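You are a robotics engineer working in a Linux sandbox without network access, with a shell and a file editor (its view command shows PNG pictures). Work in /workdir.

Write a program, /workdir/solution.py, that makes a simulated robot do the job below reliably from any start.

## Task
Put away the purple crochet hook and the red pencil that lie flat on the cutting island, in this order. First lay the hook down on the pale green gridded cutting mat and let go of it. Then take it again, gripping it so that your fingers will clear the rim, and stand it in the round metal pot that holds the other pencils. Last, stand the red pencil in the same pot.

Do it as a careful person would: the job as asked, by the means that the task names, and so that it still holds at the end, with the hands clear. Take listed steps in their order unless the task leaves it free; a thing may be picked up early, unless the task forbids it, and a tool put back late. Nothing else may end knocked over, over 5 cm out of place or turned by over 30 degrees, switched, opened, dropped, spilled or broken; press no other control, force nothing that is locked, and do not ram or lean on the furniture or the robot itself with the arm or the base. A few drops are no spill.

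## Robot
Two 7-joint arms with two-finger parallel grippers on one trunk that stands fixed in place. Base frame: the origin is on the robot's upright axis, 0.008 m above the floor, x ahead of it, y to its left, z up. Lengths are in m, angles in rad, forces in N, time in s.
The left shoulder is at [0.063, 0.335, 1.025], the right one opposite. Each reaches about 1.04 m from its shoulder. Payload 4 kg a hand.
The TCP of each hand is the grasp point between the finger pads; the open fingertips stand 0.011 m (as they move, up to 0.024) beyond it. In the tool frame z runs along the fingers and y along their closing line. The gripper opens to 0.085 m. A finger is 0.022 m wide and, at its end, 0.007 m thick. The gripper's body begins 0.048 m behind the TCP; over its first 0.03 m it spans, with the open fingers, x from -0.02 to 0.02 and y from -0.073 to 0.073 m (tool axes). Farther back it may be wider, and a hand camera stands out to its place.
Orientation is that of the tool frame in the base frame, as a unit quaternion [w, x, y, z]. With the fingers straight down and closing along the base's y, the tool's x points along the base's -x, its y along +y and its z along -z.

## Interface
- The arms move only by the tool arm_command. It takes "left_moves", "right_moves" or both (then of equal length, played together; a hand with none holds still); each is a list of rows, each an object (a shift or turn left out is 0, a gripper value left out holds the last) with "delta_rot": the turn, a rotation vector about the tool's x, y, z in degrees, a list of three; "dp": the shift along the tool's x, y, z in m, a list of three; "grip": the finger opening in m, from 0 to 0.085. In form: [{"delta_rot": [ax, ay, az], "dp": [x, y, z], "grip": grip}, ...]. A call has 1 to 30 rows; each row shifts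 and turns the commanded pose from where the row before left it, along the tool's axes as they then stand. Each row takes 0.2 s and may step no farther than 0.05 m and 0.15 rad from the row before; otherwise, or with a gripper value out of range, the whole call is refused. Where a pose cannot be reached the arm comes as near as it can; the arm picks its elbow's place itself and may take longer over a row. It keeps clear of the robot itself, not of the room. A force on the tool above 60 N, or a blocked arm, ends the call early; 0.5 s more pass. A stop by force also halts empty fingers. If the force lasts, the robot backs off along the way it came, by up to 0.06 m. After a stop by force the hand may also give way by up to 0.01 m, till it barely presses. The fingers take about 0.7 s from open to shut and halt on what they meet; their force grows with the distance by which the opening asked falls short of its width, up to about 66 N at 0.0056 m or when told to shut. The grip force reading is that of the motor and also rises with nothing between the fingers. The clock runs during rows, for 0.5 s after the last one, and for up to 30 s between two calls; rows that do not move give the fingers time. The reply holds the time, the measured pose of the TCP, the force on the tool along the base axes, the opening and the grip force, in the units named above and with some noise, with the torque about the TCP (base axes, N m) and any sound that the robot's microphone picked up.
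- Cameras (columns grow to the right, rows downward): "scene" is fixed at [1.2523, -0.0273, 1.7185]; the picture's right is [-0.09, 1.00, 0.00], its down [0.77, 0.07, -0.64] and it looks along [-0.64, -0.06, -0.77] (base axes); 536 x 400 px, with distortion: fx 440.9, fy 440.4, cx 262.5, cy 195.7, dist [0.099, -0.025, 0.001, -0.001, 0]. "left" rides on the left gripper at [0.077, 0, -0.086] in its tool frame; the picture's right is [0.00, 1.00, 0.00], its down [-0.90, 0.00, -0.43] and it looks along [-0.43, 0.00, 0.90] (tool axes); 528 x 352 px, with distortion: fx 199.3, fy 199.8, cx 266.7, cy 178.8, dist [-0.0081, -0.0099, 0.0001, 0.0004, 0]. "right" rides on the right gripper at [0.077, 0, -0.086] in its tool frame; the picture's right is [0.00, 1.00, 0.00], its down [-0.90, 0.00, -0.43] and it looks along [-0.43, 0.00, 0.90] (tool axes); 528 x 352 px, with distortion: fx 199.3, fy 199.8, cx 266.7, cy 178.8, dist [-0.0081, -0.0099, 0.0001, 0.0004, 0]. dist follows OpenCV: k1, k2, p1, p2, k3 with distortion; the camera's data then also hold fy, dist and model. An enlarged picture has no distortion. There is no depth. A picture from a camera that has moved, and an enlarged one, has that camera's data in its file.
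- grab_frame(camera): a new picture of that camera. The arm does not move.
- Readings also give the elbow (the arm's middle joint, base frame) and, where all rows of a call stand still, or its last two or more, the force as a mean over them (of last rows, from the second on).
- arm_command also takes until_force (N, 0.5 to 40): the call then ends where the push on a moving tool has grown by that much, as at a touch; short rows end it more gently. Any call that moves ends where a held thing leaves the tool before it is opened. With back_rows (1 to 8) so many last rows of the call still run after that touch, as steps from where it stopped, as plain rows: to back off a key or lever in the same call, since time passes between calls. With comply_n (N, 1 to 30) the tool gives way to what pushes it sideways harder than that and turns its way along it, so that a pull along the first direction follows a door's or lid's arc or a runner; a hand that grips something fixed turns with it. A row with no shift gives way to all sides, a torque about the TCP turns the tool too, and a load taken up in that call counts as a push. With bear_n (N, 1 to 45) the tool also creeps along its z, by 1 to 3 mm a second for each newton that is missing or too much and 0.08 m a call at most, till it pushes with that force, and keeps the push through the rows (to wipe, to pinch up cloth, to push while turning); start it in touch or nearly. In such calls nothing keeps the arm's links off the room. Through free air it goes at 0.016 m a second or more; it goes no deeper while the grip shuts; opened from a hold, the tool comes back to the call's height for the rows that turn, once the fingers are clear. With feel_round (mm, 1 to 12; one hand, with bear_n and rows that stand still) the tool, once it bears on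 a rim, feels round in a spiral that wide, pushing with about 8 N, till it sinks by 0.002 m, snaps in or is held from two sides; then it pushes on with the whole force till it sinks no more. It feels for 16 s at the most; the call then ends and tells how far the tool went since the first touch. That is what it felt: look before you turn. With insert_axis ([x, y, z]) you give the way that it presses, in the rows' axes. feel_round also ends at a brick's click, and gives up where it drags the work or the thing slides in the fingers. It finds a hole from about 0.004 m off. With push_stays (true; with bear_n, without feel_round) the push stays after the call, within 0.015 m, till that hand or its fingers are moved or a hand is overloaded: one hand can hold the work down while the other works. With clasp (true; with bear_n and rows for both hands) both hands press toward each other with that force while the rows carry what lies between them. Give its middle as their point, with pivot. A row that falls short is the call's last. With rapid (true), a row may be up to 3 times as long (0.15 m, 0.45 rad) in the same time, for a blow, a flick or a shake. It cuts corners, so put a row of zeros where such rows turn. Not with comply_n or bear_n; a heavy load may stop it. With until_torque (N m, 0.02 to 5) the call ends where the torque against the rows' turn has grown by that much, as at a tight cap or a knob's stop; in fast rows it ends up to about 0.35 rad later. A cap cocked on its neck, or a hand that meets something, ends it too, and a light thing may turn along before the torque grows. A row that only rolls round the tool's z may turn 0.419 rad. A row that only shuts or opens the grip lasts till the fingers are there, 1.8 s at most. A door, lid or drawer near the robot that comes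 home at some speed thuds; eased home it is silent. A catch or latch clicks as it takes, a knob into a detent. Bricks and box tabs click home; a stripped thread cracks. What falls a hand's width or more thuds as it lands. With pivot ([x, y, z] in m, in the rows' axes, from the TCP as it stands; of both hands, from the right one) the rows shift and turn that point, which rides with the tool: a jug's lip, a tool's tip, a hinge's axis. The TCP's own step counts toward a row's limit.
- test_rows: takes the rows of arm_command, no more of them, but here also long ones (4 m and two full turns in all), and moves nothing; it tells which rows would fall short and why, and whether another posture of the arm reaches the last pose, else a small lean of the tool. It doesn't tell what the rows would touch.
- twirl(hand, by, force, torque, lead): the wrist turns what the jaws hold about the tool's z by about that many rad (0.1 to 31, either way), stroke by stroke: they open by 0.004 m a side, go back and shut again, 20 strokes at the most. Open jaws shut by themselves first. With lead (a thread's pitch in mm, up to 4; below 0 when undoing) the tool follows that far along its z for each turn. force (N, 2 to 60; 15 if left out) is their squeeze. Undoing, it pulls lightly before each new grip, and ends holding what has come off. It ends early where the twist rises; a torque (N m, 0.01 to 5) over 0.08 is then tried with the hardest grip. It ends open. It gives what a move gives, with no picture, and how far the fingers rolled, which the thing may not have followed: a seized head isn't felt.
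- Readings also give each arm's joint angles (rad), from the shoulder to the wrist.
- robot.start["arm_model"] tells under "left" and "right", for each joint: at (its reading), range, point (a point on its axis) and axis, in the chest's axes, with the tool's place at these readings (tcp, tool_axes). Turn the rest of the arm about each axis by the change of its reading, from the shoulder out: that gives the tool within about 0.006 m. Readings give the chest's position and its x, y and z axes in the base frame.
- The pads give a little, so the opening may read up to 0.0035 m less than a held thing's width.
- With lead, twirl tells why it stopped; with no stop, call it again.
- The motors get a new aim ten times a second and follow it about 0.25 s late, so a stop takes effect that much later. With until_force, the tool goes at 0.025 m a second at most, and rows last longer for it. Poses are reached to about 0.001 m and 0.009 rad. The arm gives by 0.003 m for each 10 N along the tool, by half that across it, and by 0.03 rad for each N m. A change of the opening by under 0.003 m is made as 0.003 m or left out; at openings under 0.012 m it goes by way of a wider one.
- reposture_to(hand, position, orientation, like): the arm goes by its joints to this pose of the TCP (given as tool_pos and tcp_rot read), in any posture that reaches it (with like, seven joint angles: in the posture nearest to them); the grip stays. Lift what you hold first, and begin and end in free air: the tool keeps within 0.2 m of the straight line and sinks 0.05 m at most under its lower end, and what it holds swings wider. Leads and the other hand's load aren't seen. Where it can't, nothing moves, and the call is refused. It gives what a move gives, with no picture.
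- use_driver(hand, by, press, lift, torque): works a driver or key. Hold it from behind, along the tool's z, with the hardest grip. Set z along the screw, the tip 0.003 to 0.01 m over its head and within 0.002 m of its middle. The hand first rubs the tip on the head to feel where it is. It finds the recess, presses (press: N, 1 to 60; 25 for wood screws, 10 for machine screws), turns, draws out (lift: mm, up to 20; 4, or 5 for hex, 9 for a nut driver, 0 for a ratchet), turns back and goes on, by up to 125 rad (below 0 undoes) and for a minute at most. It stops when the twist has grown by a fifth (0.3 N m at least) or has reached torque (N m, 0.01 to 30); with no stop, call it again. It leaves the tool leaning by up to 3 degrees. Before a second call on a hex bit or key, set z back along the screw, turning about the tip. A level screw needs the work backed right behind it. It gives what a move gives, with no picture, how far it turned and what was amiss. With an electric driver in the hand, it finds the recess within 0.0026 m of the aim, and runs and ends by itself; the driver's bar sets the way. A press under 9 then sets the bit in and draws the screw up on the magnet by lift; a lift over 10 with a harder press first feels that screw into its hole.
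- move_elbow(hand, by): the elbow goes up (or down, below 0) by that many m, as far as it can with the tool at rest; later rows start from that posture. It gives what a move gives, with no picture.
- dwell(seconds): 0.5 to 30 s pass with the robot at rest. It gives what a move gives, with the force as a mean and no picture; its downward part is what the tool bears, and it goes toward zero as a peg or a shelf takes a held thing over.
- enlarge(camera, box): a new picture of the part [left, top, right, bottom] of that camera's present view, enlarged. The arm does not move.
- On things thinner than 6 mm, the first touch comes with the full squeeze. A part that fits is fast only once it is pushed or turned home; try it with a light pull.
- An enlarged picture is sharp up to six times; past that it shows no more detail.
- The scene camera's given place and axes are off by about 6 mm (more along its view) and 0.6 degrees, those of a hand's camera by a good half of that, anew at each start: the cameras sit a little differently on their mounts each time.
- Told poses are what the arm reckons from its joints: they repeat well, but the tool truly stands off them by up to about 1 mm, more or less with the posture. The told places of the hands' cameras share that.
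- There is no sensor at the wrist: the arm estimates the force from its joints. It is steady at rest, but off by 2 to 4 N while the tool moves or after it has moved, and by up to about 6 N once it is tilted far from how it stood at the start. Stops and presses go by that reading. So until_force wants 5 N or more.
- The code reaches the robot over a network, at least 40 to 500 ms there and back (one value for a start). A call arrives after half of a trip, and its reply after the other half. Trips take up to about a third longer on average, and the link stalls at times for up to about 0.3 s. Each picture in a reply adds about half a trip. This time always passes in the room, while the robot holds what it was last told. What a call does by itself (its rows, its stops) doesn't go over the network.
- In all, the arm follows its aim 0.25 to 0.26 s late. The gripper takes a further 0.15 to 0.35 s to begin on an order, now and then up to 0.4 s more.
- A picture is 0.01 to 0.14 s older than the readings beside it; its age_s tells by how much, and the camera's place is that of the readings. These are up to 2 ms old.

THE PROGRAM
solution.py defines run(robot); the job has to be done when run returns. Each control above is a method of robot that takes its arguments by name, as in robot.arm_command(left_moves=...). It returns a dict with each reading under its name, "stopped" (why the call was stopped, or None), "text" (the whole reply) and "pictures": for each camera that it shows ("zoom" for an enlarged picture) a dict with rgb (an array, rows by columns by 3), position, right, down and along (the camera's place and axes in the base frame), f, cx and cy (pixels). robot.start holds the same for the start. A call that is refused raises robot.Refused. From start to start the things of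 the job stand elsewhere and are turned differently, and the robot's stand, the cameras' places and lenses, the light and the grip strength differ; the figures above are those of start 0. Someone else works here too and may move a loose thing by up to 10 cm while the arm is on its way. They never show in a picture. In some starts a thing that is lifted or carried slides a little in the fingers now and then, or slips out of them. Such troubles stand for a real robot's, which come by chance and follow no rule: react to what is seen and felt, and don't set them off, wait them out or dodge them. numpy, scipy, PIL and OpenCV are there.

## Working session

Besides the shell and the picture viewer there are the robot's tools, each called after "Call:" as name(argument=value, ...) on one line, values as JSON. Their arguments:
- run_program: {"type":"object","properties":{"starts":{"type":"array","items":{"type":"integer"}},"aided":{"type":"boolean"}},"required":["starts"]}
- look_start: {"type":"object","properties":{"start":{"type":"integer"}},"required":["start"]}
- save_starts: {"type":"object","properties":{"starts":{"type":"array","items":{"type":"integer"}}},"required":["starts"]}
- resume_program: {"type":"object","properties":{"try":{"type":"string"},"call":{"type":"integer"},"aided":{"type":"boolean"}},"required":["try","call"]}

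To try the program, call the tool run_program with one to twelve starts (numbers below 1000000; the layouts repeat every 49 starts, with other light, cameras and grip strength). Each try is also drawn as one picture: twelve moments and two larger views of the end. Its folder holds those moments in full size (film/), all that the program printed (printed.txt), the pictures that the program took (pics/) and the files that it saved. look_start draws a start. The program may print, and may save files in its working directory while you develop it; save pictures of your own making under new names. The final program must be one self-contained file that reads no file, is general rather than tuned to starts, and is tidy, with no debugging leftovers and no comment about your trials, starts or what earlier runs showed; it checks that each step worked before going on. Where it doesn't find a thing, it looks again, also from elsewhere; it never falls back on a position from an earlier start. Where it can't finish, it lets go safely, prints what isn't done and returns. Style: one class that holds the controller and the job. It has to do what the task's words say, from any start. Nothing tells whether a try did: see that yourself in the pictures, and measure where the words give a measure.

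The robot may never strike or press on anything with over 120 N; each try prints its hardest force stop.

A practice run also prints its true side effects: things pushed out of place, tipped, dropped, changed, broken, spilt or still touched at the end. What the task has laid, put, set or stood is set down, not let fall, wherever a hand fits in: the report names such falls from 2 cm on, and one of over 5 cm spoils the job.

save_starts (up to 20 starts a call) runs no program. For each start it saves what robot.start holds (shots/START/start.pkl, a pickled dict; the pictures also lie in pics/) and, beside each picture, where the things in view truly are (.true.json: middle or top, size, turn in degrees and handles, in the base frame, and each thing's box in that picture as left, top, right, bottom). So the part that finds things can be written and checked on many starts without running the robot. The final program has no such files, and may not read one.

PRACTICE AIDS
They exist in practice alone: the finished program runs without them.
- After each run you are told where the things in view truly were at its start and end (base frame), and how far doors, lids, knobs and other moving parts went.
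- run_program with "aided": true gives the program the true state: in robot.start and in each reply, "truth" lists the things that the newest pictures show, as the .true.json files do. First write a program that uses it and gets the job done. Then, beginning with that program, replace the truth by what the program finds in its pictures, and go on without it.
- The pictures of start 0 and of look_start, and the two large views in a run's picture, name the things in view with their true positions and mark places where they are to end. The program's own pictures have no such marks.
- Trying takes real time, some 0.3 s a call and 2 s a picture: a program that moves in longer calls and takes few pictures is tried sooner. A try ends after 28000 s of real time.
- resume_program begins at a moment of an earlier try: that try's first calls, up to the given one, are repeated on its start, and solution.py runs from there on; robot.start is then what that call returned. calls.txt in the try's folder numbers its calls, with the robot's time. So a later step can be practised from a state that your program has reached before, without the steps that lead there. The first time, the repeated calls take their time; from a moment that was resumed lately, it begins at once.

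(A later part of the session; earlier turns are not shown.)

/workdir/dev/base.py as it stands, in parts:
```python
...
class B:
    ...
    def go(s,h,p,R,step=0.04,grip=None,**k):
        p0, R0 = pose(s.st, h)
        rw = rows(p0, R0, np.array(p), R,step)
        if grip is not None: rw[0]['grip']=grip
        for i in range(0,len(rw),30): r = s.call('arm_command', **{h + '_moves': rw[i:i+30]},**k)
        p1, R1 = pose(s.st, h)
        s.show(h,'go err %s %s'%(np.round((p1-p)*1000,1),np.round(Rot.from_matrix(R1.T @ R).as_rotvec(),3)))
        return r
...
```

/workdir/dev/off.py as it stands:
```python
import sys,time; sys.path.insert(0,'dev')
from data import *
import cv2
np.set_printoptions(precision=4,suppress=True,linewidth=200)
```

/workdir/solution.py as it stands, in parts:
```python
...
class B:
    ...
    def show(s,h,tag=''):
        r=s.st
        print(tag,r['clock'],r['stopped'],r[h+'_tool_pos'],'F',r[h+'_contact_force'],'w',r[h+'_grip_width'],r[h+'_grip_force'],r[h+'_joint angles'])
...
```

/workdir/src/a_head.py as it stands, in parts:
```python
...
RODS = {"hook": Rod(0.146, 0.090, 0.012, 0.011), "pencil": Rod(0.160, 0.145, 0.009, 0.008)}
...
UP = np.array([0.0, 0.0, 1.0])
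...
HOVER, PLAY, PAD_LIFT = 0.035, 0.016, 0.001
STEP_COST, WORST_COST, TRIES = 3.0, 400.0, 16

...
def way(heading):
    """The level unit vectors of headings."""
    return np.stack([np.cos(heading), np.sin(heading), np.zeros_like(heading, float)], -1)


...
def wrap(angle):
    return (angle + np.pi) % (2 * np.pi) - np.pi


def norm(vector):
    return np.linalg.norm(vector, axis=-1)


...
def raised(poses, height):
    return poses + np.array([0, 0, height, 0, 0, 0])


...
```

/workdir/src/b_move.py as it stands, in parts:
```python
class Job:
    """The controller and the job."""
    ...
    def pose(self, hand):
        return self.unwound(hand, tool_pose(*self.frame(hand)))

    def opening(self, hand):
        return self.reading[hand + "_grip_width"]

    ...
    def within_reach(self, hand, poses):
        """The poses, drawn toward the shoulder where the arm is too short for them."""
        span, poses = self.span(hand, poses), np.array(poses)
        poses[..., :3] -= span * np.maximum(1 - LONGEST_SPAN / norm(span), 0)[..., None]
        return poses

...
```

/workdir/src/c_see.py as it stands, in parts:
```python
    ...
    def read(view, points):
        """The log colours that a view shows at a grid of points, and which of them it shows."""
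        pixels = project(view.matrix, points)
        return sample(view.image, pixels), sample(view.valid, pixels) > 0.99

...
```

```bash
cd /workdir && sed -i 's/STEP_COST, WORST_COST, TRIES = 3.0/STEP_COST, WORST_COST, TRIES = 7.0/' src/a_head.py && time python3 dev/t9.py 2 7 11 14 17 18 19 21 22 27 1 16 | cut -c1-170
```

```text
START 2 [0.02, 0.2]
  hook right reach 0.044 turn 180 pitch 50 roll 4 cost 4.5 then 14.2 (244 spots 4.2s) -> lay [ 0.66 -0.3   0.94 -1.34] roll 10 cost 2.1
  hook left reach 0.014 turn 0 pitch 50 roll 0 cost 0.1 then 4.5 (250 spots 4.6s) -> pot 4.5 gap hand 6.2 rod 13.1 [130. -47.  -1.]
  pencil right reach 0.014 turn 0 pitch 50 roll 0 cost 0.2 then 1.3 (199 spots 3.7s) -> pot 1.3 gap hand 10.1 rod 10.4 [249. -53.  -5.]
START 7 [0.0, 0.14]
  hook right reach 0.030 turn 0 pitch 50 roll 0 cost 0.2 then 9.9 (244 spots 3.9s) -> lay [ 0.87 -0.02  0.95 -0.01] roll 0 cost 0.0
  hook left reach 0.014 turn 0 pitch 50 roll 0 cost 0.0 then 2.6 (233 spots 4.4s) -> pot 2.6 gap hand 8.4 rod 13.1 [110. -33.  -1.]
  pencil right reach 0.062 turn 180 pitch -12 roll 0 cost 0.0 then 9.4 (196 spots 3.6s) -> lay [ 0.65 -0.07  0.95  1.34] roll 0 cost 0.5
  pencil right reach 0.014 turn 0 pitch 50 roll 0 cost 0.2 then 0.6 (201 spots 3.8s) -> pot 0.6 gap hand 10.1 rod 10.4 [-60. -54.   0.]
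START 11 [0.01, 0.16]
  hook right reach 0.072 turn 0 pitch 40 roll 0 cost 0.4 then 13.8 (260 spots 6.1s) -> lay [ 0.8  -0.06  0.93  0.01] roll 0 cost 0.0
  hook right reach 0.014 turn 0 pitch 40 roll 0 cost 0.0 then 6.3 (251 spots 6.7s) -> pot 6.3 gap hand 3.4 rod 12.2 [160. -39.   2.]
  pencil right reach 0.030 turn 180 pitch 10 roll 0 cost 0.0 then 9.5 (215 spots 5.6s) -> lay [ 0.67 -0.    0.93 -1.58] roll 0 cost 0.2
  pencil left reach 0.014 turn 0 pitch 40 roll 0 cost 0.2 then 1.2 (213 spots 6.0s) -> pot 1.2 gap hand 9.3 rod 12.3 [200. -60.   4.]
START 14 [0.0, 0.15]
  hook right reach 0.058 turn 0 pitch 30 roll 0 cost 0.1 then 11.5 (231 spots 3.5s) -> lay [ 0.74 -0.08  0.94  0.07] roll 0 cost 0.0
  hook left reach 0.014 turn 0 pitch 60 roll 0 cost 0.1 then 3.9 (230 spots 3.7s) -> pot 3.9 gap hand 7.7 rod 11.9 [130. -26.  -1.]
  pencil right reach 0.062 turn 0 pitch 40 roll 0 cost 0.1 then 10.0 (195 spots 3.0s) -> lay [ 0.68 -0.08  0.94  0.05] roll 0 cost 0.0
  pencil left reach 0.014 turn 0 pitch 60 roll 0 cost 0.1 then 1.8 (201 spots 3.0s) -> pot 1.8 gap hand 11.1 rod 12.5 [130. -23.   0.]
START 17 [0.03, 0.19]
  hook left reach 0.014 turn 180 pitch 50 roll 0 cost 7.0 then 12.1 (288 spots 6.0s) -> lay [ 0.76 -0.09  0.93  1.53] roll -10 cost 2.0
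  hook right reach 0.014 turn 0 pitch 60 roll 0 cost 0.3 then 2.4 (286 spots 7.1s) -> pot 2.4 gap hand 9.9 rod 11.9 [150. -26.   1.]
  pencil right reach 0.062 turn 180 pitch -12 roll 0 cost 0.0 then 9.3 (253 spots 6.8s) -> lay [ 0.59  0.04  0.93 -0.91] roll 0 cost 0.3
  pencil left reach 0.014 turn 0 pitch 30 roll 0 cost 0.1 then 1.0 (260 spots 7.3s) -> pot 1.0 gap hand 9.2 rod 12.1 [210. -71.   2.]
START 18 [0.0, 0.18]
  hook left reach 0.072 turn 180 pitch 30 roll 0 cost 0.1 then 20.2 (253 spots 4.0s) -> lay [ 0.74 -0.17  0.94  3.08] roll 0 cost 0.1
  hook right reach 0.044 turn 180 pitch 10 roll 0 cost 0.0 then 12.5 (249 spots 4.1s) -> lay [ 0.62 -0.3   0.94 -1.23] roll 0 cost 0.4
  hook left reach 0.014 turn 0 pitch 50 roll 0 cost 0.0 then 4.8 (249 spots 4.2s) -> pot 4.8 gap hand 5.7 rod 12.5 [110. -47.   3.]
  pencil right reach 0.014 turn 0 pitch 50 roll 0 cost 0.2 then 1.3 (217 spots 3.7s) -> pot 1.3 gap hand 10.1 rod 10.4 [249. -53.  -5.]
START 19 [0.01, 0.18]
  hook right reach 0.030 turn 0 pitch 50 roll 0 cost 0.7 then 12.3 (217 spots 4.2s) -> lay [ 0.89 -0.12  0.93  0.66] roll 0 cost 0.0
  hook right reach 0.014 turn 0 pitch 60 roll 0 cost 0.0 then 4.1 (223 spots 4.7s) -> pot 4.1 gap hand 5.9 rod 12.7 [-70. -23.  -1.]
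  pencil right reach 0.127 turn 180 pitch 30 roll 0 cost 0.2 then 9.2 (189 spots 4.1s) -> lay [ 0.7   0.04  0.92 -1.69] roll 0 cost 0.2
  pencil left reach 0.014 turn 0 pitch 50 roll 0 cost 0.3 then 0.6 (188 spots 4.2s) -> pot 0.6 gap hand 10.0 rod 10.4 [220. -54.   2.]
START 21 [0.0, 0.05]
  hook left reach 0.044 turn 0 pitch 40 roll 0 cost 0.0 then 9.6 (208 spots 5.1s) -> lay [ 0.75  0.09  0.94 -1.37] roll 0 cost 0.2
  hook left reach 0.014 turn 0 pitch 60 roll 0 cost 0.2 then 1.8 (204 spots 5.5s) -> pot 1.8 gap hand 8.8 rod 12.7 [ 40. -23.  -0.]
  pencil left reach 0.062 turn 180 pitch -12 roll 0 cost 0.7 then 11.2 (172 spots 4.9s) -> lay [ 0.74  0.16  0.94 -1.42] roll 10 cost 1.8
  pencil left reach 0.014 turn 0 pitch 50 roll 0 cost 0.2 then 0.6 (178 spots 5.0s) -> pot 0.6 gap hand 10.1 rod 10.4 [211. -53.   5.]
START 22 [0.0, 0.31]
  hook left reach 0.044 turn 0 pitch 40 roll 0 cost 0.0 then 13.0 (235 spots 3.2s) -> lay [0.81 0.26 0.93 0.76] roll 0 cost 0.1
  hook right reach 0.014 turn 0 pitch 60 roll 0 cost 0.0 then 5.5 (233 spots 3.6s) -> pot 5.5 gap hand 4.8 rod 12.3 [250. -37.   3.]
  pencil right reach 0.014 turn 180 pitch 30 roll -4 cost 12.4 then 33.2 (194 spots 3.1s) -> lay [ 0.87 -0.14  0.93  2.89] roll 0 cost 1.3
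  pencil left reach 0.014 turn 180 pitch 50 roll 0 cost 0.1 then 19.7 (187 spots 3.0s) -> lay [0.75 0.18 0.93 1.24] roll -20 cost 9.4
  pencil right reach 0.014 turn 0 pitch 50 roll 0 cost 1.0 then 0.6 (182 spots 3.1s) -> pot 0.6 gap hand 10.1 rod 10.4 [269. -53.  -5.]
START 27 [0.0, 0.13]
  hook left reach 0.058 turn 180 pitch 0 roll 0 cost 0.8 then 12.8 (268 spots 7.7s) -> lay [ 0.74  0.18  0.93 -1.51] roll 10 cost 1.8
  hook left reach 0.014 turn 0 pitch 60 roll 0 cost 0.3 then 3.3 (263 spots 7.9s) -> pot 3.3 gap hand 7.1 rod 11.6 [ 60. -23.   0.]
  pencil left reach 0.062 turn 180 pitch -12 roll 0 cost 0.0 then 9.2 (239 spots 7.4s) -> lay [ 0.65  0.14  0.93 -1.45] roll 0 cost 0.4
  pencil left reach 0.014 turn 0 pitch 40 roll 0 cost 0.2 then 0.7 (233 spots 7.4s) -> pot 0.7 gap hand 10.0 rod 11.9 [220. -61.   2.]
START 1 [0.0, 0.2]
  hook right reach 0.030 turn 180 pitch 0 roll 0 cost 1.4 then 14.6 (219 spots 4.8s) -> lay [ 0.77 -0.2   0.93  1.38] roll -10 cost 3.4
  hook right reach 0.014 turn 0 pitch 60 roll 0 cost 0.3 then 2.6 (215 spots 5.2s) -> pot 2.6 gap hand 9.2 rod 13.1 [150. -26.   1.]
  pencil right reach 0.062 turn 180 pitch -12 roll 0 cost 0.0 then 12.6 (191 spots 4.6s) -> lay [ 0.58 -0.02  0.93 -1.06] roll 0 cost 0.2
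  pencil left reach 0.014 turn 0 pitch 50 roll 0 cost 1.1 then 0.6 (186 spots 4.8s) -> pot 0.6 gap hand 10.0 rod 10.4 [210. -54.   2.]
START 16 [0.0, 0.08]
  hook left reach 0.072 turn 0 pitch -25 roll 0 cost 5.2 then 12.8 (228 spots 6.6s) -> lay [ 0.74 -0.03  0.93  1.46] roll 10 cost 2.0
  hook right reach 0.014 turn 0 pitch 60 roll 0 cost 0.2 then 2.6 (229 spots 7.0s) -> pot 2.6 gap hand 9.2 rod 12.5 [160. -26.   1.]
  pencil left reach 0.062 turn 180 pitch -12 roll 0 cost 0.1 then 9.6 (199 spots 5.0s) -> lay [ 0.62  0.06  0.93 -1.22] roll 0 cost 0.6
  pencil left reach 0.014 turn 0 pitch 40 roll 0 cost 0.1 then 0.7 (202 spots 6.0s) -> pot 0.7 gap hand 9.9 rod 12.8 [220. -61.  -2.]
real	4m43.704s
user	4m34.076s
sys	0m9.912s
```

View /workdir/view/a.png

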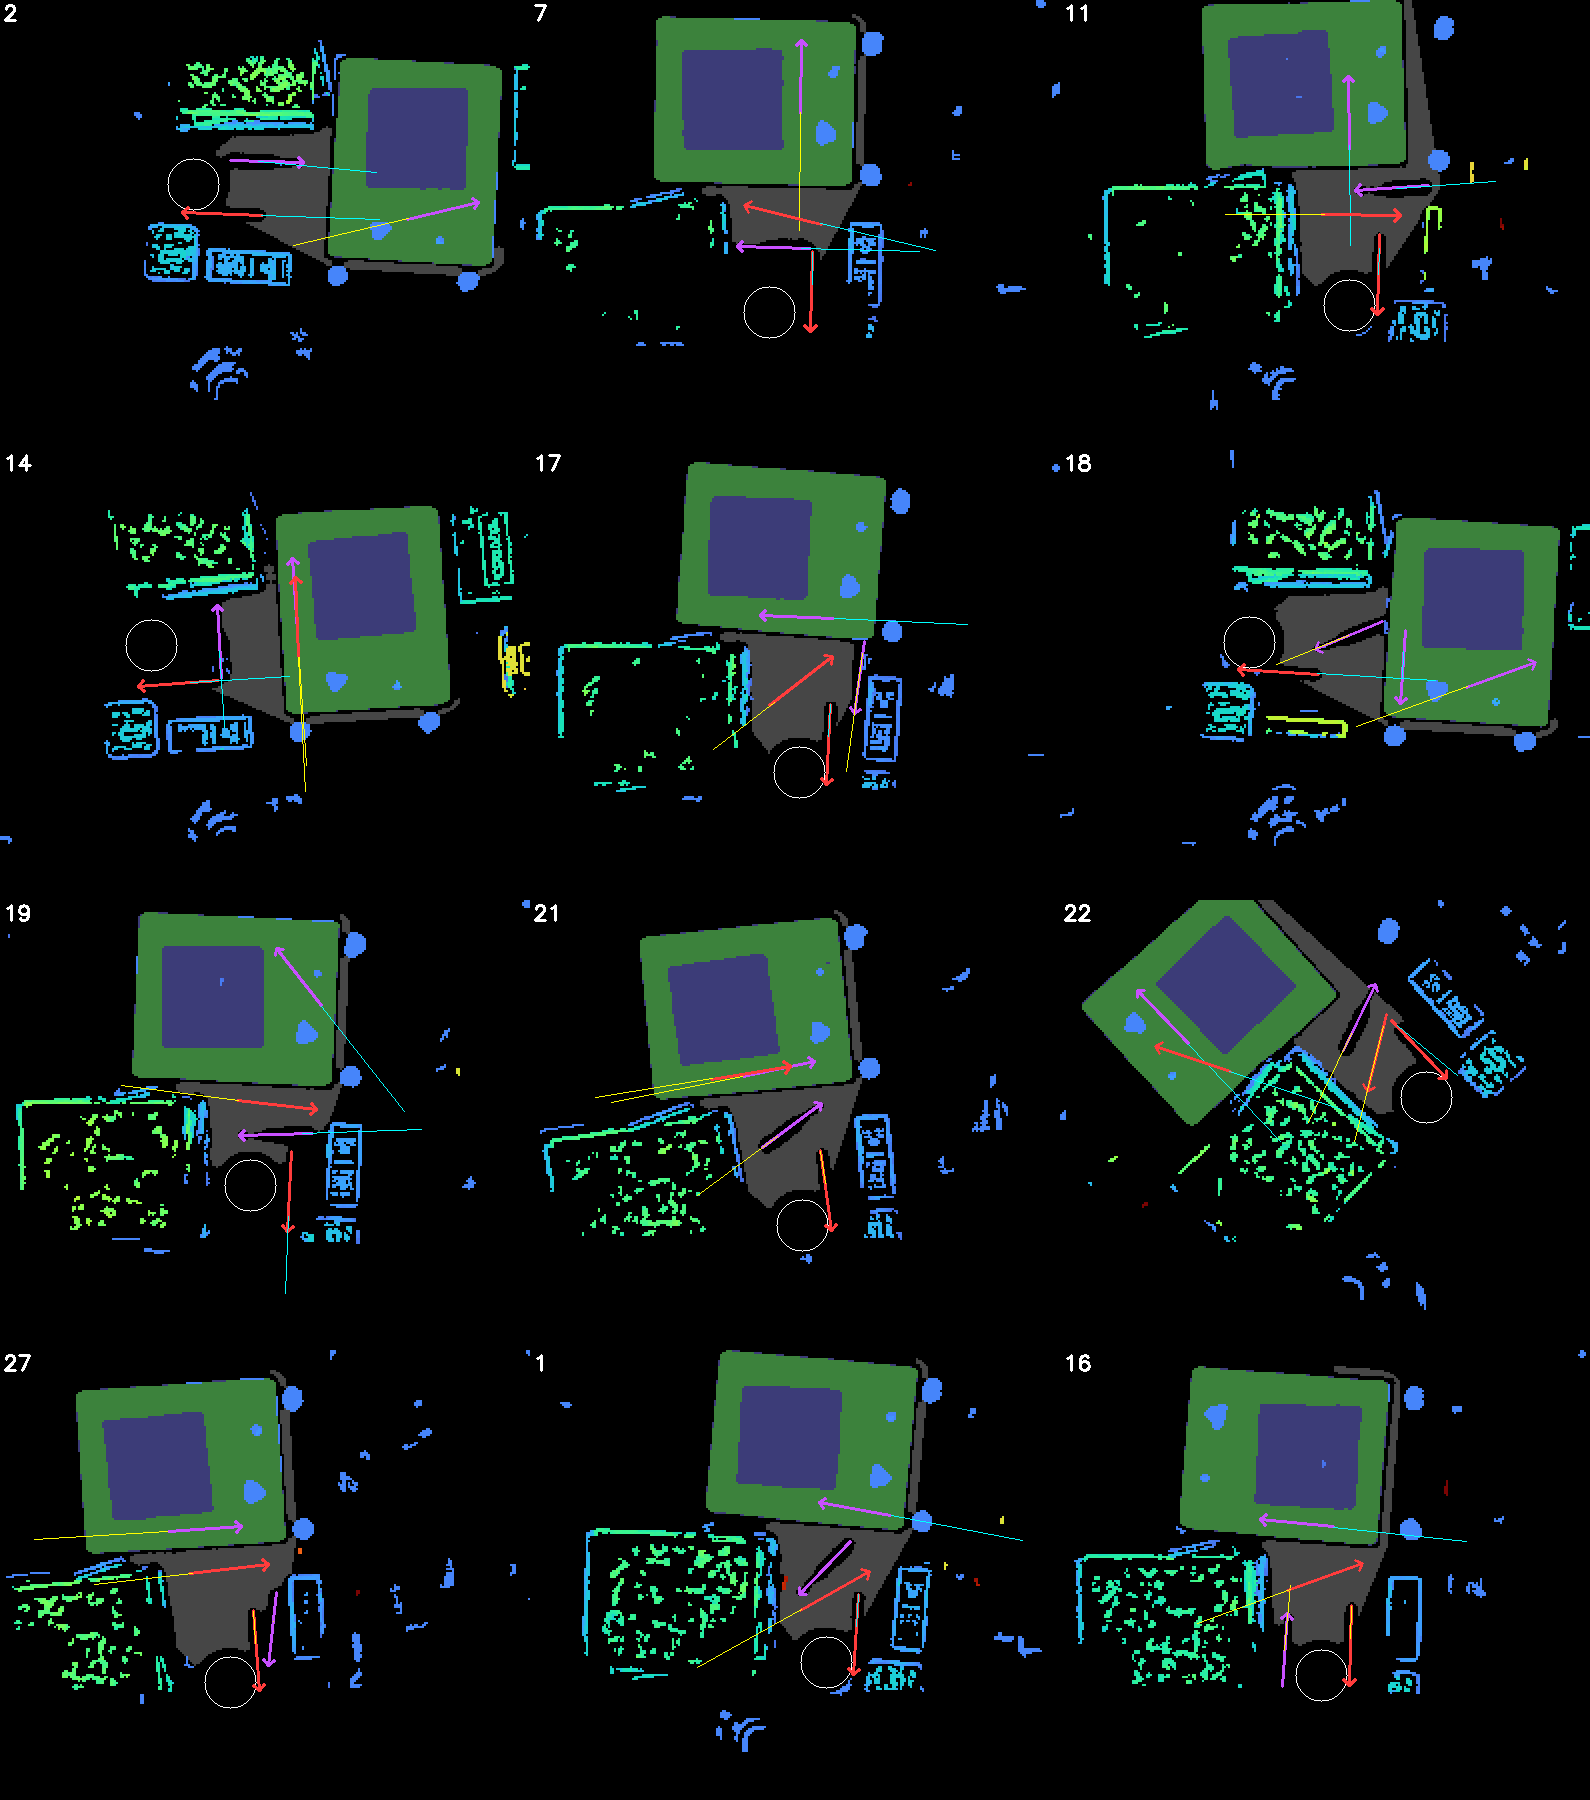

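```bash
cd /workdir && cat > dev/debug.py <<'E'


# ---- DEV ONLY ----
import pickle, time, traceback
np.set_printoptions(precision=4, suppress=True, linewidth=220)
class Proxy:
    def __init__(s, r):
        s.r, s.start, s.Refused, s.log, s.seen, s.clock = r, r.start, r.Refused, [], {}, 0
        s.note(r.start)
    def note(s, r):
        s.clock = r.get('clock', s.clock)
        for t in r.get('truth', []):
            n = t['name']
            if 'centre' not in t and n != 'cutting mat': continue
            if n == 'pencil' and abs(t['size'][2] - 0.16) < 0.001 and (t['tilt'] > 25 or norm(np.array(t['centre']) - s.seen.get('red', {'centre': [9, 9, 9]})['centre']) < 0.03 and s.seen['red']['tilt'] < 60): n = 'red'
            if n in ('pencil', 'thread tangle', 'cutting mat') and 'centre' in t: continue
            s.seen[n] = t
    def __getattr__(s, name):
        f = getattr(s.r, name)
        def call(**k):
            r = f(**k); s.note(r)
            s.log.append((name, {a: b for a, b in k.items() if 'moves' not in a}, r, getattr(s, 'tag', '')))
            return r
        return call
def _traced(name, show):
    f = getattr(Job, name)
    def g(self, *a, **k):
        t0 = time.process_time(); old = getattr(self.robot, 'tag', ''); self.robot.tag = old + '/' + name
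        try: r = f(self, *a, **k)
        except Trouble as e:
            if not hasattr(e, 'told'): e.told = 1; print('[%d %.0f] !! %s: %s' % (len(self.robot.log), self.robot.clock, name, e))
            raise
        finally: self.robot.tag = old
        o = show(self, a, r)
        if o is not None: print('[%d %.0f] %s %s' % (len(self.robot.log), self.robot.clock, name, o))
        return r
    setattr(Job, name, g)
def _true(self, name):
    t = self.robot.seen.get('crochet hook' if name == 'hook' else 'red')
    return t and (np.array(t['centre']), np.radians(t['yaw'] + (90 if name == 'hook' else -90)), t['tilt'])
def _rod(self, a, r):
    if r is None: return a[0] + ' None %s' % (_true(self, a[0]),)
    o = '%s %s %s' % (a[0], r, np.round(self.debug, 2)); t = _true(self, a[0])
    if t:
        e = r[:3] + way(r[3]) * RODS[a[0]].length / 2 - t[0]
        o += ' err al %.1f ac %.1f z %.1f an %.1f' % (1000 * e @ way(t[1]), 1000 * e @ way(t[1] + np.pi / 2), 1000 * e[2], np.degrees(wrap(r[3] - t[1])))
    return o
def _pot(self, a, r):
    t = self.robot.seen.get('pencil pot')
    return '%s %s %s' % (r, np.round(self.debug, 2), '' if r is None or not t else ((r + 0.06 * UP - t['centre']) * 1000).round(1))
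def _st(self, h): return '%s q%s F%s w%.4f' % (self.pose(h), np.round(self.reading[h + '_joint angles'], 1), self.reading[h + '_contact_force'], self.opening(h))
_traced('find_rod', _rod); _traced('find_pot', _pot)
_traced('find_pencils', lambda s, a, r: len(r))
_traced('find_standing', lambda s, a, r: '%s %.2f' % (a[0], s.debug) if s.debug > 0.3 else None)
_traced('choose_grasp', lambda s, a, r: '%s %s reach %.3f turn %.0f pitch %.0f roll %.0f %s' % (r[0].name, r[0].hand, r[0].reach, np.degrees(r[0].turn), np.degrees(r[0].pitch), np.degrees(r[1]), np.round(s.debug, 1)))
_traced('touch', lambda s, a, r: '%s %s' % (r, _st(s, a[0])))
_traced('pick', lambda s, a, r: '%s %s' % (_st(s, s.held.hand), _true(s, a[0])) if s.held else 'nothing held')
for _n in ('lay', 'stand', 'survey', 'inspect_pot', 'travel', 'check_hold', 'locate'):
    if hasattr(Job, _n): _traced(_n, lambda s, a, r: None)
def run(robot):
    p = Proxy(robot); j = Job(p)
    try: j.run()
    except Exception: traceback.print_exc(file=__import__('sys').stdout)
    finally:
        keep = {k: v for k, v in j.__dict__.items() if k not in ('robot', 'field', 'held')}
        pickle.dump((robot.start, p.log, keep), open('log.pkl', 'wb'))
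        print('END', p.clock, len(p.log), 'standing', j.standing, 'cpu', time.process_time())
E
cat > build.sh <<'E'
#!/bin/bash
cd /workdir
cat src/a_head.py src/b_move.py src/c_see.py src/d_plan.py src/e_steps.py > solution.py
if [ "$1" != final ]; then cat dev/debug.py >> solution.py; fi
python3 -m py_compile solution.py && wc -l solution.py
E
chmod +x build.sh; ./build.sh
```

```text
1058 solution.py
```

Call:
run_program(starts=[0,1,2,16], aided=true)

```text
start 0: the program ran to its end; ended at 0 s after 0 calls; force stops 0; side effects: none; picture: runs/007_start0/film.png
truly, at the start (base frame, m): crochet hook middle [0.707, -0.022, 0.927], turned 167.0 degrees; cutting mat top [0.787, -0.277, 0.925], turned -176.0 degrees; pencil pot top [0.69, 0.158, 0.926], turned -176.0 degrees; pencil middle [0.637, 0.094, 0.926], turned -174.0 degrees; thread tangle middle [0.544, -0.152, 0.929], turned -114.0 degrees; marking chalk middle [0.645, -0.228, 0.929], turned -156.0 degrees; pin box middle [0.538, 0.028, 0.934], turned -176.0 degrees; thread tangle middle [0.565, -0.411, 0.929], turned -112.0 degrees; thimble middle [0.636, -0.347, 0.936], turned -176.0 degrees; pencil middle [0.654, 0.165, 1.012], turned -177.0 degrees; pencil middle [0.656, 0.144, 1.009], turned -177.0 degrees; thread catcher middle [0.561, 0.269, 0.793], turned -176.0 degrees; pencil middle [0.701, 0.12, 1.014], turned -176.0 degrees; pencil middle [0.696, 0.196, 1.01], turned -176.0 degrees; pencil pot middle [0.69, 0.158, 0.982], turned -176.0 degrees; pencil middle [0.726, 0.141, 1.018], turned -176.0 degrees
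truly, at the end (base frame, m): crochet hook middle [0.707, -0.022, 0.927], turned 167.0 degrees; cutting mat top [0.787, -0.277, 0.925], turned -176.0 degrees; pencil pot top [0.69, 0.158, 0.926], turned -176.0 degrees; pencil middle [0.637, 0.094, 0.926], turned -174.0 degrees; thread tangle middle [0.544, -0.152, 0.929], turned -114.0 degrees; marking chalk middle [0.645, -0.228, 0.929], turned -156.0 degrees; pin box middle [0.538, 0.028, 0.934], turned -176.0 degrees; thread tangle middle [0.565, -0.411, 0.929], turned -112.0 degrees; thimble middle [0.636, -0.347, 0.936], turned -176.0 degrees; pencil middle [0.654, 0.165, 1.012], turned -177.0 degrees; pencil middle [0.656, 0.144, 1.009], turned -177.0 degrees; thread catcher middle [0.561, 0.269, 0.793], turned -176.0 degrees; pencil middle [0.701, 0.12, 1.014], turned -176.0 degrees; pencil middle [0.696, 0.196, 1.01], turned -176.0 degrees; pencil pot middle [0.69, 0.158, 0.982], turned -176.0 degrees; pencil middle [0.726, 0.141, 1.018], turned -176.0 degrees
Traceback (most recent call last):
  File "solution.py", line 1053, in run
    try: j.run()
         ~~~~~^^
  File "solution.py", line 978, in run
    self.survey()
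    ~~~~~~~~~~~^^
  File "solution.py", line 1019, in g
    t0 = time.process_time(); old = getattr(self.robot, 'tag', ''); self.robot.tag = old + '/' + name
                                                                                     ~~~~^~~~~
TypeError: unsupported operand type(s) for +: 'function' and 'str'
END 0.0 0 standing set() cpu 0.40532247

start 1: the program ran to its end; ended at 0 s after 0 calls; force stops 0; side effects: none; picture: runs/007_start1/film.png
truly, at the start (base frame, m): crochet hook middle [0.664, -0.072, 0.93], turned 46.0 degrees; cutting mat top [0.92, -0.045, 0.928], turned -95.0 degrees; pencil middle [0.53, -0.135, 0.929], turned -94.0 degrees; pencil middle [0.461, -0.039, 1.009], turned -96.0 degrees; pencil middle [0.438, -0.061, 1.013], turned -95.0 degrees; pencil middle [0.497, -0.041, 1.021], turned -95.0 degrees; pencil middle [0.514, -0.068, 1.017], turned -95.0 degrees; pencil middle [0.462, -0.108, 1.015], turned -96.0 degrees; pencil pot middle [0.475, -0.073, 0.985], turned -95.0 degrees; pencil middle [0.483, -0.109, 1.012], turned -96.0 degrees; pattern portfolio middle [0.59, 0.228, 0.969], turned -93.0 degrees; pattern portfolio middle [0.589, 0.219, 0.961], turned -81.0 degrees; pattern portfolio middle [0.586, 0.22, 0.95], turned -92.0 degrees; thread catcher middle [0.344, -0.183, 0.796], turned -95.0 degrees; pattern portfolio middle [0.591, 0.21, 0.931], turned -89.0 degrees; pattern portfolio middle [0.598, 0.225, 0.94], turned -81.0 degrees
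truly, at the end (base frame, m): crochet hook middle [0.664, -0.072, 0.93], turned 46.0 degrees; cutting mat top [0.92, -0.045, 0.928], turned -95.0 degrees; pencil middle [0.53, -0.135, 0.929], turned -94.0 degrees; pencil middle [0.461, -0.039, 1.009], turned -96.0 degrees; pencil middle [0.438, -0.061, 1.013], turned -95.0 degrees; pencil middle [0.497, -0.041, 1.021], turned -95.0 degrees; pencil middle [0.514, -0.068, 1.017], turned -95.0 degrees; pencil middle [0.462, -0.108, 1.015], turned -96.0 degrees; pencil pot middle [0.475, -0.073, 0.985], turned -95.0 degrees; pencil middle [0.483, -0.109, 1.012], turned -96.0 degrees; pattern portfolio middle [0.59, 0.228, 0.969], turned -93.0 degrees; pattern portfolio middle [0.589, 0.219, 0.961], turned -81.0 degrees; pattern portfolio middle [0.586, 0.22, 0.95], turned -92.0 degrees; thread catcher middle [0.344, -0.183, 0.796], turned -95.0 degrees; pattern portfolio middle [0.591, 0.21, 0.931], turned -89.0 degrees; pattern portfolio middle [0.598, 0.225, 0.94], turned -81.0 degrees
Traceback (most recent call last):
  File "solution.py", line 1053, in run
    try: j.run()
         ~~~~~^^
  File "solution.py", line 978, in run
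    self.survey()
    ~~~~~~~~~~~^^
  File "solution.py", line 1019, in g
    t0 = time.process_time(); old = getattr(self.robot, 'tag', ''); self.robot.tag = old + '/' + name
                                                                                     ~~~~^~~~~
TypeError: unsupported operand type(s) for +: 'function' and 'str'
END 0.0 0 standing set() cpu 0.522718231

start 2: the program ran to its end; ended at 0 s after 0 calls; force stops 0; side effects: none; picture: runs/007_start2/film.png
truly, at the start (base frame, m): crochet hook middle [0.775, -0.017, 0.937], turned 178.0 degrees; cutting mat top [0.774, -0.314, 0.935], turned 176.0 degrees; pencil middle [0.671, 0.073, 0.936], turned 178.0 degrees; thread tangle middle [0.548, -0.16, 0.939], turned -121.0 degrees; pin box middle [0.564, 0.019, 0.944], turned 176.0 degrees; marking chalk middle [0.638, -0.248, 0.939], turned -164.0 degrees; thread catcher middle [0.617, 0.256, 0.803], turned 176.0 degrees; pencil middle [0.696, 0.142, 1.022], turned 176.0 degrees; thread tangle middle [0.537, -0.42, 0.939], turned -119.0 degrees; pencil middle [0.695, 0.12, 1.019], turned 176.0 degrees; thimble middle [0.615, -0.364, 0.946], turned 176.0 degrees; pencil middle [0.742, 0.167, 1.02], turned 176.0 degrees; pencil middle [0.737, 0.091, 1.024], turned 176.0 degrees; pencil pot middle [0.731, 0.129, 0.992], turned 176.0 degrees; pencil middle [0.765, 0.145, 1.016], turned 176.0 degrees; pencil middle [0.764, 0.109, 1.027], turned 177.0 degrees
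truly, at the end (base frame, m): crochet hook middle [0.775, -0.017, 0.937], turned 178.0 degrees; cutting mat top [0.774, -0.314, 0.935], turned 176.0 degrees; pencil middle [0.671, 0.073, 0.936], turned 178.0 degrees; thread tangle middle [0.548, -0.16, 0.939], turned -121.0 degrees; pin box middle [0.564, 0.019, 0.944], turned 176.0 degrees; marking chalk middle [0.638, -0.248, 0.939], turned -164.0 degrees; thread catcher middle [0.617, 0.256, 0.803], turned 176.0 degrees; pencil middle [0.696, 0.142, 1.022], turned 176.0 degrees; thread tangle middle [0.537, -0.42, 0.939], turned -119.0 degrees; pencil middle [0.695, 0.12, 1.019], turned 176.0 degrees; thimble middle [0.615, -0.364, 0.946], turned 176.0 degrees; pencil middle [0.742, 0.167, 1.02], turned 176.0 degrees; pencil middle [0.737, 0.091, 1.024], turned 176.0 degrees; pencil pot middle [0.731, 0.129, 0.992], turned 176.0 degrees; pencil middle [0.765, 0.145, 1.016], turned 176.0 degrees; pencil middle [0.764, 0.109, 1.027], turned 177.0 degrees
Traceback (most recent call last):
  File "solution.py", line 1053, in run
    try: j.run()
         ~~~~~^^
  File "solution.py", line 978, in run
    self.survey()
    ~~~~~~~~~~~^^
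  File "solution.py", line 1019, in g
    t0 = time.process_time(); old = getattr(self.robot, 'tag', ''); self.robot.tag = old + '/' + name
                                                                                     ~~~~^~~~~
TypeError: unsupported operand type(s) for +: 'function' and 'str'
END 0.0 0 standing set() cpu 0.350214775

start 16: the program ran to its end; ended at 0 s after 0 calls; force stops 0; side effects: none; picture: runs/007_start16/film.png
truly, at the start (base frame, m): crochet hook middle [0.496, 0.071, 0.932], turned -94.0 degrees; cutting mat top [0.886, 0.073, 0.929], turned 85.0 degrees; pencil middle [0.504, -0.062, 0.93], turned -91.0 degrees; pencil middle [0.435, -0.039, 1.017], turned -93.0 degrees; pencil middle [0.457, -0.038, 1.013], turned -93.0 degrees; pencil middle [0.409, 0.007, 1.014], turned -92.0 degrees; pencil middle [0.43, 0.031, 1.01], turned -92.0 degrees; pencil middle [0.485, 0.004, 1.018], turned -92.0 degrees; pencil middle [0.467, 0.031, 1.022], turned -92.0 degrees; pencil pot middle [0.447, -0.003, 0.986], turned -92.0 degrees; thread catcher middle [0.322, -0.12, 0.797], turned -92.0 degrees; pin box middle [0.56, -0.168, 0.939], turned 88.0 degrees; pattern portfolio middle [0.546, 0.303, 0.97], turned -90.0 degrees; pattern portfolio middle [0.545, 0.295, 0.962], turned -78.0 degrees; pattern portfolio middle [0.542, 0.296, 0.951], turned -88.0 degrees; pattern portfolio middle [0.547, 0.286, 0.932], turned -85.0 degrees
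truly, at the end (base frame, m): crochet hook middle [0.496, 0.071, 0.932], turned -94.0 degrees; cutting mat top [0.886, 0.073, 0.929], turned 85.0 degrees; pencil middle [0.504, -0.062, 0.93], turned -91.0 degrees; pencil middle [0.435, -0.039, 1.017], turned -93.0 degrees; pencil middle [0.457, -0.038, 1.013], turned -93.0 degrees; pencil middle [0.409, 0.007, 1.014], turned -92.0 degrees; pencil middle [0.43, 0.031, 1.01], turned -92.0 degrees; pencil middle [0.485, 0.004, 1.018], turned -92.0 degrees; pencil middle [0.467, 0.031, 1.022], turned -92.0 degrees; pencil pot middle [0.447, -0.003, 0.986], turned -92.0 degrees; thread catcher middle [0.322, -0.12, 0.797], turned -92.0 degrees; pin box middle [0.56, -0.168, 0.939], turned 88.0 degrees; pattern portfolio middle [0.546, 0.303, 0.97], turned -90.0 degrees; pattern portfolio middle [0.545, 0.295, 0.962], turned -78.0 degrees; pattern portfolio middle [0.542, 0.296, 0.951], turned -88.0 degrees; pattern portfolio middle [0.547, 0.286, 0.932], turned -85.0 degrees
Traceback (most recent call last):
  File "solution.py", line 1053, in run
    try: j.run()
         ~~~~~^^
  File "solution.py", line 978, in run
    self.survey()
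    ~~~~~~~~~~~^^
  File "solution.py", line 1019, in g
    t0 = time.process_time(); old = getattr(self.robot, 'tag', ''); self.robot.tag = old + '/' + name
                                                                                     ~~~~^~~~~
TypeError: unsupported operand type(s) for +: 'function' and 'str'
END 0.0 0 standing set() cpu 0.359534651
```

```bash
cd /workdir && python3 - <<'E'
s=open('dev/debug.py').read()
s=s.replace("r, r.start, r.Refused, [], {}, 0","r, r.start, r.Refused, [], {}, 0; s.tag = ''")
s=s.replace("class Proxy:","import builtins\n_out = open('dbg.txt', 'w')\ndef print(*a, **k): builtins.print(*a, file=_out, flush=True)\nclass Proxy:")
s=s.replace("traceback.print_exc(file=__import__('sys').stdout)","print(traceback.format_exc()); builtins.print(traceback.format_exc()[-300:])")
s=s.replace("print('END', p.clock","builtins.print('standing', j.standing); print('END', p.clock")
open('dev/debug.py','w').write(s)
E
./build.sh
```

```text
1061 solution.py
```

Call:
run_program(starts=[0], aided=true)

```text
start 0: the program ran to its end; ended at 89 s after 39 calls; force stops 0; side effects: none; picture: runs/008_start0/film.png
truly, at the start (base frame, m): crochet hook middle [0.707, -0.022, 0.927], turned 167.0 degrees; cutting mat top [0.787, -0.277, 0.925], turned -176.0 degrees; pencil pot top [0.69, 0.158, 0.926], turned -176.0 degrees; pencil middle [0.637, 0.094, 0.926], turned -174.0 degrees; thread tangle middle [0.544, -0.152, 0.929], turned -114.0 degrees; marking chalk middle [0.645, -0.228, 0.929], turned -156.0 degrees; pin box middle [0.538, 0.028, 0.934], turned -176.0 degrees; thread tangle middle [0.565, -0.411, 0.929], turned -112.0 degrees; thimble middle [0.636, -0.347, 0.936], turned -176.0 degrees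; pencil middle [0.654, 0.165, 1.012], turned -177.0 degrees; pencil middle [0.656, 0.144, 1.009], turned -177.0 degrees; thread catcher middle [0.561, 0.269, 0.793], turned -176.0 degrees; pencil middle [0.701, 0.12, 1.014], turned -176.0 degrees; pencil middle [0.696, 0.196, 1.01], turned -176.0 degrees; pencil pot middle [0.69, 0.158, 0.982], turned -176.0 degrees; pencil middle [0.726, 0.141, 1.018], turned -176.0 degrees
truly, at the end (base frame, m): crochet hook middle [0.707, -0.022, 0.927], turned 167.0 degrees; cutting mat top [0.787, -0.277, 0.925], turned -176.0 degrees; pencil middle [0.637, 0.094, 0.926], turned -174.0 degrees; pencil middle [0.701, 0.12, 1.014], turned -176.0 degrees; pencil middle [0.726, 0.141, 1.018], turned -176.0 degrees; pencil middle [0.656, 0.144, 1.009], turned -177.0 degrees; pencil pot middle [0.69, 0.158, 0.982], turned -176.0 degrees; pin box middle [0.538, 0.028, 0.934], turned -176.0 degrees; pencil middle [0.654, 0.165, 1.012], turned -177.0 degrees; pencil middle [0.722, 0.177, 1.006], turned -177.0 degrees; thread tangle middle [0.544, -0.152, 0.929], turned -114.0 degrees; pencil middle [0.696, 0.196, 1.01], turned -176.0 degrees; marking chalk middle [0.645, -0.228, 0.929], turned -156.0 degrees; near island drawer middle [0.658, -0.174, 0.766], slid to 0.0 (shut 0.0, open 0.312); cutting mat middle [0.787, -0.277, 0.923], turned -176.0 degrees; fabric square middle [0.832, -0.274, 0.925], its own corners [[0.922, -0.165, 0.925], [0.723, -0.185, 0.925], [0.742, -0.384, 0.925], [0.941, -0.364, 0.925]], 100% lying open
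truly, parts that move: near island drawer slides from 0 (shut) to 312 (open) mm: 0 at the start, 0 to 0 on the way, 0 at the end
, poses)), np.array(poses)
                             ~~~~~~~~~^^^^^^^^^^^^^
  File "solution.py", line 182, in span
    return poses[..., :3] - WRIST * tool_axes(poses[..., 3:])[..., 2] - self.shoulders[hand]
           ~~~~~^^^^^^^^^
TypeError: list indices must be integers or slices, not tuple

standing set()
```

```bash
cd /workdir; cat runs/008_start0/dbg.txt | cut -c1-260
```

```text
[19 24] find_pot [0.69   0.158  0.9201] [0.57 0.25] [ 0.   0.  -1.9]
[19 24] find_rod pencil [0.6459 0.0139 0.9241 1.665 ] [11.  13.   1.   0.9] err al -0.6 ac -1.3 z -1.9 an -0.6
[19 24] find_rod hook [ 0.7246  0.0508  0.9256 -1.7981] [10.   11.    0.99 -0.35] err al -1.8 ac 0.7 z -1.4 an -0.0
[32 70] find_pot [0.691  0.157  0.9201] [0.57 0.3 ] [ 1.  -1.  -1.9]
[32 70] find_pencils 6
[32 70] choose_grasp hook right reach 0.058 turn 180 pitch 60 roll 0 [ 0.2 15.1]
[39 89] find_rod hook [ 0.724   0.0514  0.9256 -1.8007] [ 1.    1.    0.99 -0.32] err al -2.4 ac -0.2 z -1.4 an -0.2
Traceback (most recent call last):
  File "solution.py", line 1056, in run
    try: j.run()
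         ~~~~~^^
  File "solution.py", line 982, in run
    self.pick(name)
    ~~~~~~~~~^^^^^^
  File "solution.py", line 1023, in g
    try: r = f(self, *a, **k)
             ~^^^^^^^^^^^^^^^
  File "solution.py", line 929, in pick
    self.go(hand, [self.within_reach(hand, raised(pose, height)) for height in (HOVER - 0.01, 0.01)], 0.01)
    ~~~~~~~^^^^^^^^^^^^^^^^^^^^^^^^^^^^^^^^^^^^^^^^^^^^^^^^^^^^^^^^^^^^^^^^^^^^^^^^^^^^^^^^^^^^^^^^^^^^^^^^
  File "solution.py", line 226, in go
    stopped = self.follow({hand: poses}, stride)
  File "solution.py", line 212, in follow
    rows = {hand: self.rows(hand, poses, stride, min(4 * stride, 0.13)) for hand, poses in paths.items()}
                  ~~~~~~~~~^^^^^^^^^^^^^^^^^^^^^^^^^^^^^^^^^^^^^^^^^^^^
  File "solution.py", line 198, in rows
    corners = np.vstack([self.pose(hand), self.unwound(hand, poses)])
                                          ~~~~~~~~~~~~^^^^^^^^^^^^^
  File "solution.py", line 186, in unwound
    outward, poses = bearing(self.span(hand, poses)), np.array(poses)
                             ~~~~~~~~~^^^^^^^^^^^^^
  File "solution.py", line 182, in span
    return poses[..., :3] - WRIST * tool_axes(poses[..., 3:])[..., 2] - self.shoulders[hand]
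           ~~~~~^^^^^^^^^
TypeError: list indices must be integers or slices, not tuple

END 88.8 39 standing set() cpu 36.072378271
```

```bash
cd /workdir && python3 - <<'E'
s=open('src/e_steps.py').read()
s=s.replace("self.go(hand, [self.within_reach(hand, raised(pose, height)) for height in (HOVER - 0.01, 0.01)], 0.01)","self.go(hand, self.within_reach(hand, np.array([raised(pose, HOVER - 0.01), raised(pose, 0.01)])), 0.01)")
open('src/e_steps.py','w').write(s)
E
./build.sh
```

```text
1061 solution.py
```

Call:
run_program(starts=[0,1], aided=true)

```text
start 0: the program ran to its end; ended at 146 s after 70 calls; force stops 0; side effects: none; picture: runs/009_start0/film.png
truly, at the start (base frame, m): crochet hook middle [0.707, -0.022, 0.927], turned 167.0 degrees; cutting mat top [0.787, -0.277, 0.925], turned -176.0 degrees; pencil pot top [0.69, 0.158, 0.926], turned -176.0 degrees; pencil middle [0.637, 0.094, 0.926], turned -174.0 degrees; thread tangle middle [0.544, -0.152, 0.929], turned -114.0 degrees; marking chalk middle [0.645, -0.228, 0.929], turned -156.0 degrees; pin box middle [0.538, 0.028, 0.934], turned -176.0 degrees; thread tangle middle [0.565, -0.411, 0.929], turned -112.0 degrees; thimble middle [0.636, -0.347, 0.936], turned -176.0 degrees; pencil middle [0.654, 0.165, 1.012], turned -177.0 degrees; pencil middle [0.656, 0.144, 1.009], turned -177.0 degrees; thread catcher middle [0.561, 0.269, 0.793], turned -176.0 degrees; pencil middle [0.701, 0.12, 1.014], turned -176.0 degrees; pencil middle [0.696, 0.196, 1.01], turned -176.0 degrees; pencil pot middle [0.69, 0.158, 0.982], turned -176.0 degrees; pencil middle [0.726, 0.141, 1.018], turned -176.0 degrees
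truly, at the end (base frame, m): crochet hook middle [0.666, -0.204, 0.93], turned -129.0 degrees; cutting mat top [0.787, -0.277, 0.925], turned -176.0 degrees; pencil middle [0.637, 0.094, 0.926], turned -174.0 degrees; thread tangle middle [0.544, -0.152, 0.929], turned -114.0 degrees; marking chalk middle [0.644, -0.228, 0.929], turned -156.0 degrees; pin box middle [0.538, 0.028, 0.934], turned -176.0 degrees; thimble middle [0.636, -0.347, 0.936], turned -176.0 degrees; cutting mat middle [0.787, -0.277, 0.923], turned -176.0 degrees; fabric square middle [0.832, -0.274, 0.925], its own corners [[0.922, -0.165, 0.925], [0.723, -0.185, 0.925], [0.742, -0.384, 0.925], [0.941, -0.364, 0.925]], 100% lying open; pencil middle [0.701, 0.12, 1.014], turned -176.0 degrees; near island drawer middle [0.658, -0.174, 0.766], slid to 0.0 (shut 0.0, open 0.312); pencil middle [0.656, 0.144, 1.009], turned -177.0 degrees; thread tangle middle [0.565, -0.411, 0.929], turned -112.0 degrees; pencil middle [0.726, 0.141, 1.018], turned -176.0 degrees; pencil middle [0.654, 0.165, 1.012], turned -177.0 degrees; pencil pot middle [0.69, 0.158, 0.982], turned -176.0 degrees
truly, parts that move: near island drawer slides from 0 (shut) to 312 (open) mm: 0 at the start, 0 to 0 on the way, 0 at the end
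solution.py", line 254, in go_round
    return self.go(hand, route, 0.03)
           ~~~~~~~^^^^^^^^^^^^^^^^^^^
  File "solution.py", line 228, in go
    raise Trouble(stopped)
<run_path>.Trouble: stopped in row 7 (left hand): the held thing left the tool; the commanded pose is now the measured one

standing set()

start 1: the program ran to its end; ended at 240 s after 123 calls; force stops 0; side effects: none; picture: runs/009_start1/film.png
truly, at the start (base frame, m): crochet hook middle [0.664, -0.072, 0.93], turned 46.0 degrees; cutting mat top [0.92, -0.045, 0.928], turned -95.0 degrees; pencil middle [0.53, -0.135, 0.929], turned -94.0 degrees; pencil middle [0.461, -0.039, 1.009], turned -96.0 degrees; pencil middle [0.438, -0.061, 1.013], turned -95.0 degrees; pencil middle [0.497, -0.041, 1.021], turned -95.0 degrees; pencil middle [0.514, -0.068, 1.017], turned -95.0 degrees; pencil middle [0.462, -0.108, 1.015], turned -96.0 degrees; pencil pot middle [0.475, -0.073, 0.985], turned -95.0 degrees; pencil middle [0.483, -0.109, 1.012], turned -96.0 degrees; pattern portfolio middle [0.59, 0.228, 0.969], turned -93.0 degrees; pattern portfolio middle [0.589, 0.219, 0.961], turned -81.0 degrees; pattern portfolio middle [0.586, 0.22, 0.95], turned -92.0 degrees; thread catcher middle [0.344, -0.183, 0.796], turned -95.0 degrees; pattern portfolio middle [0.591, 0.21, 0.931], turned -89.0 degrees; pattern portfolio middle [0.598, 0.225, 0.94], turned -81.0 degrees
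truly, at the end (base frame, m): crochet hook middle [0.476, -0.07, 0.99], turned -43.0 degrees; cutting mat top [0.92, -0.045, 0.928], turned -95.0 degrees; pencil pot top [0.475, -0.073, 0.929], turned -95.0 degrees; pencil middle [0.453, -0.096, 1.005], turned 179.0 degrees; pencil middle [0.462, -0.108, 1.015], turned -96.0 degrees; pencil middle [0.483, -0.109, 1.012], turned -96.0 degrees; pattern portfolio middle [0.59, 0.228, 0.969], turned -93.0 degrees; thread catcher middle [0.344, -0.183, 0.796], turned -95.0 degrees; pattern portfolio middle [0.589, 0.219, 0.961], turned -81.0 degrees; pin box middle [0.579, -0.244, 0.937], turned -95.0 degrees
truly, parts that move: near island drawer slides from 0 (shut) to 312 (open) mm: 0 at the start, 0 to 0 on the way, 0 at the end
standing {'pencil', 'hook'}
```

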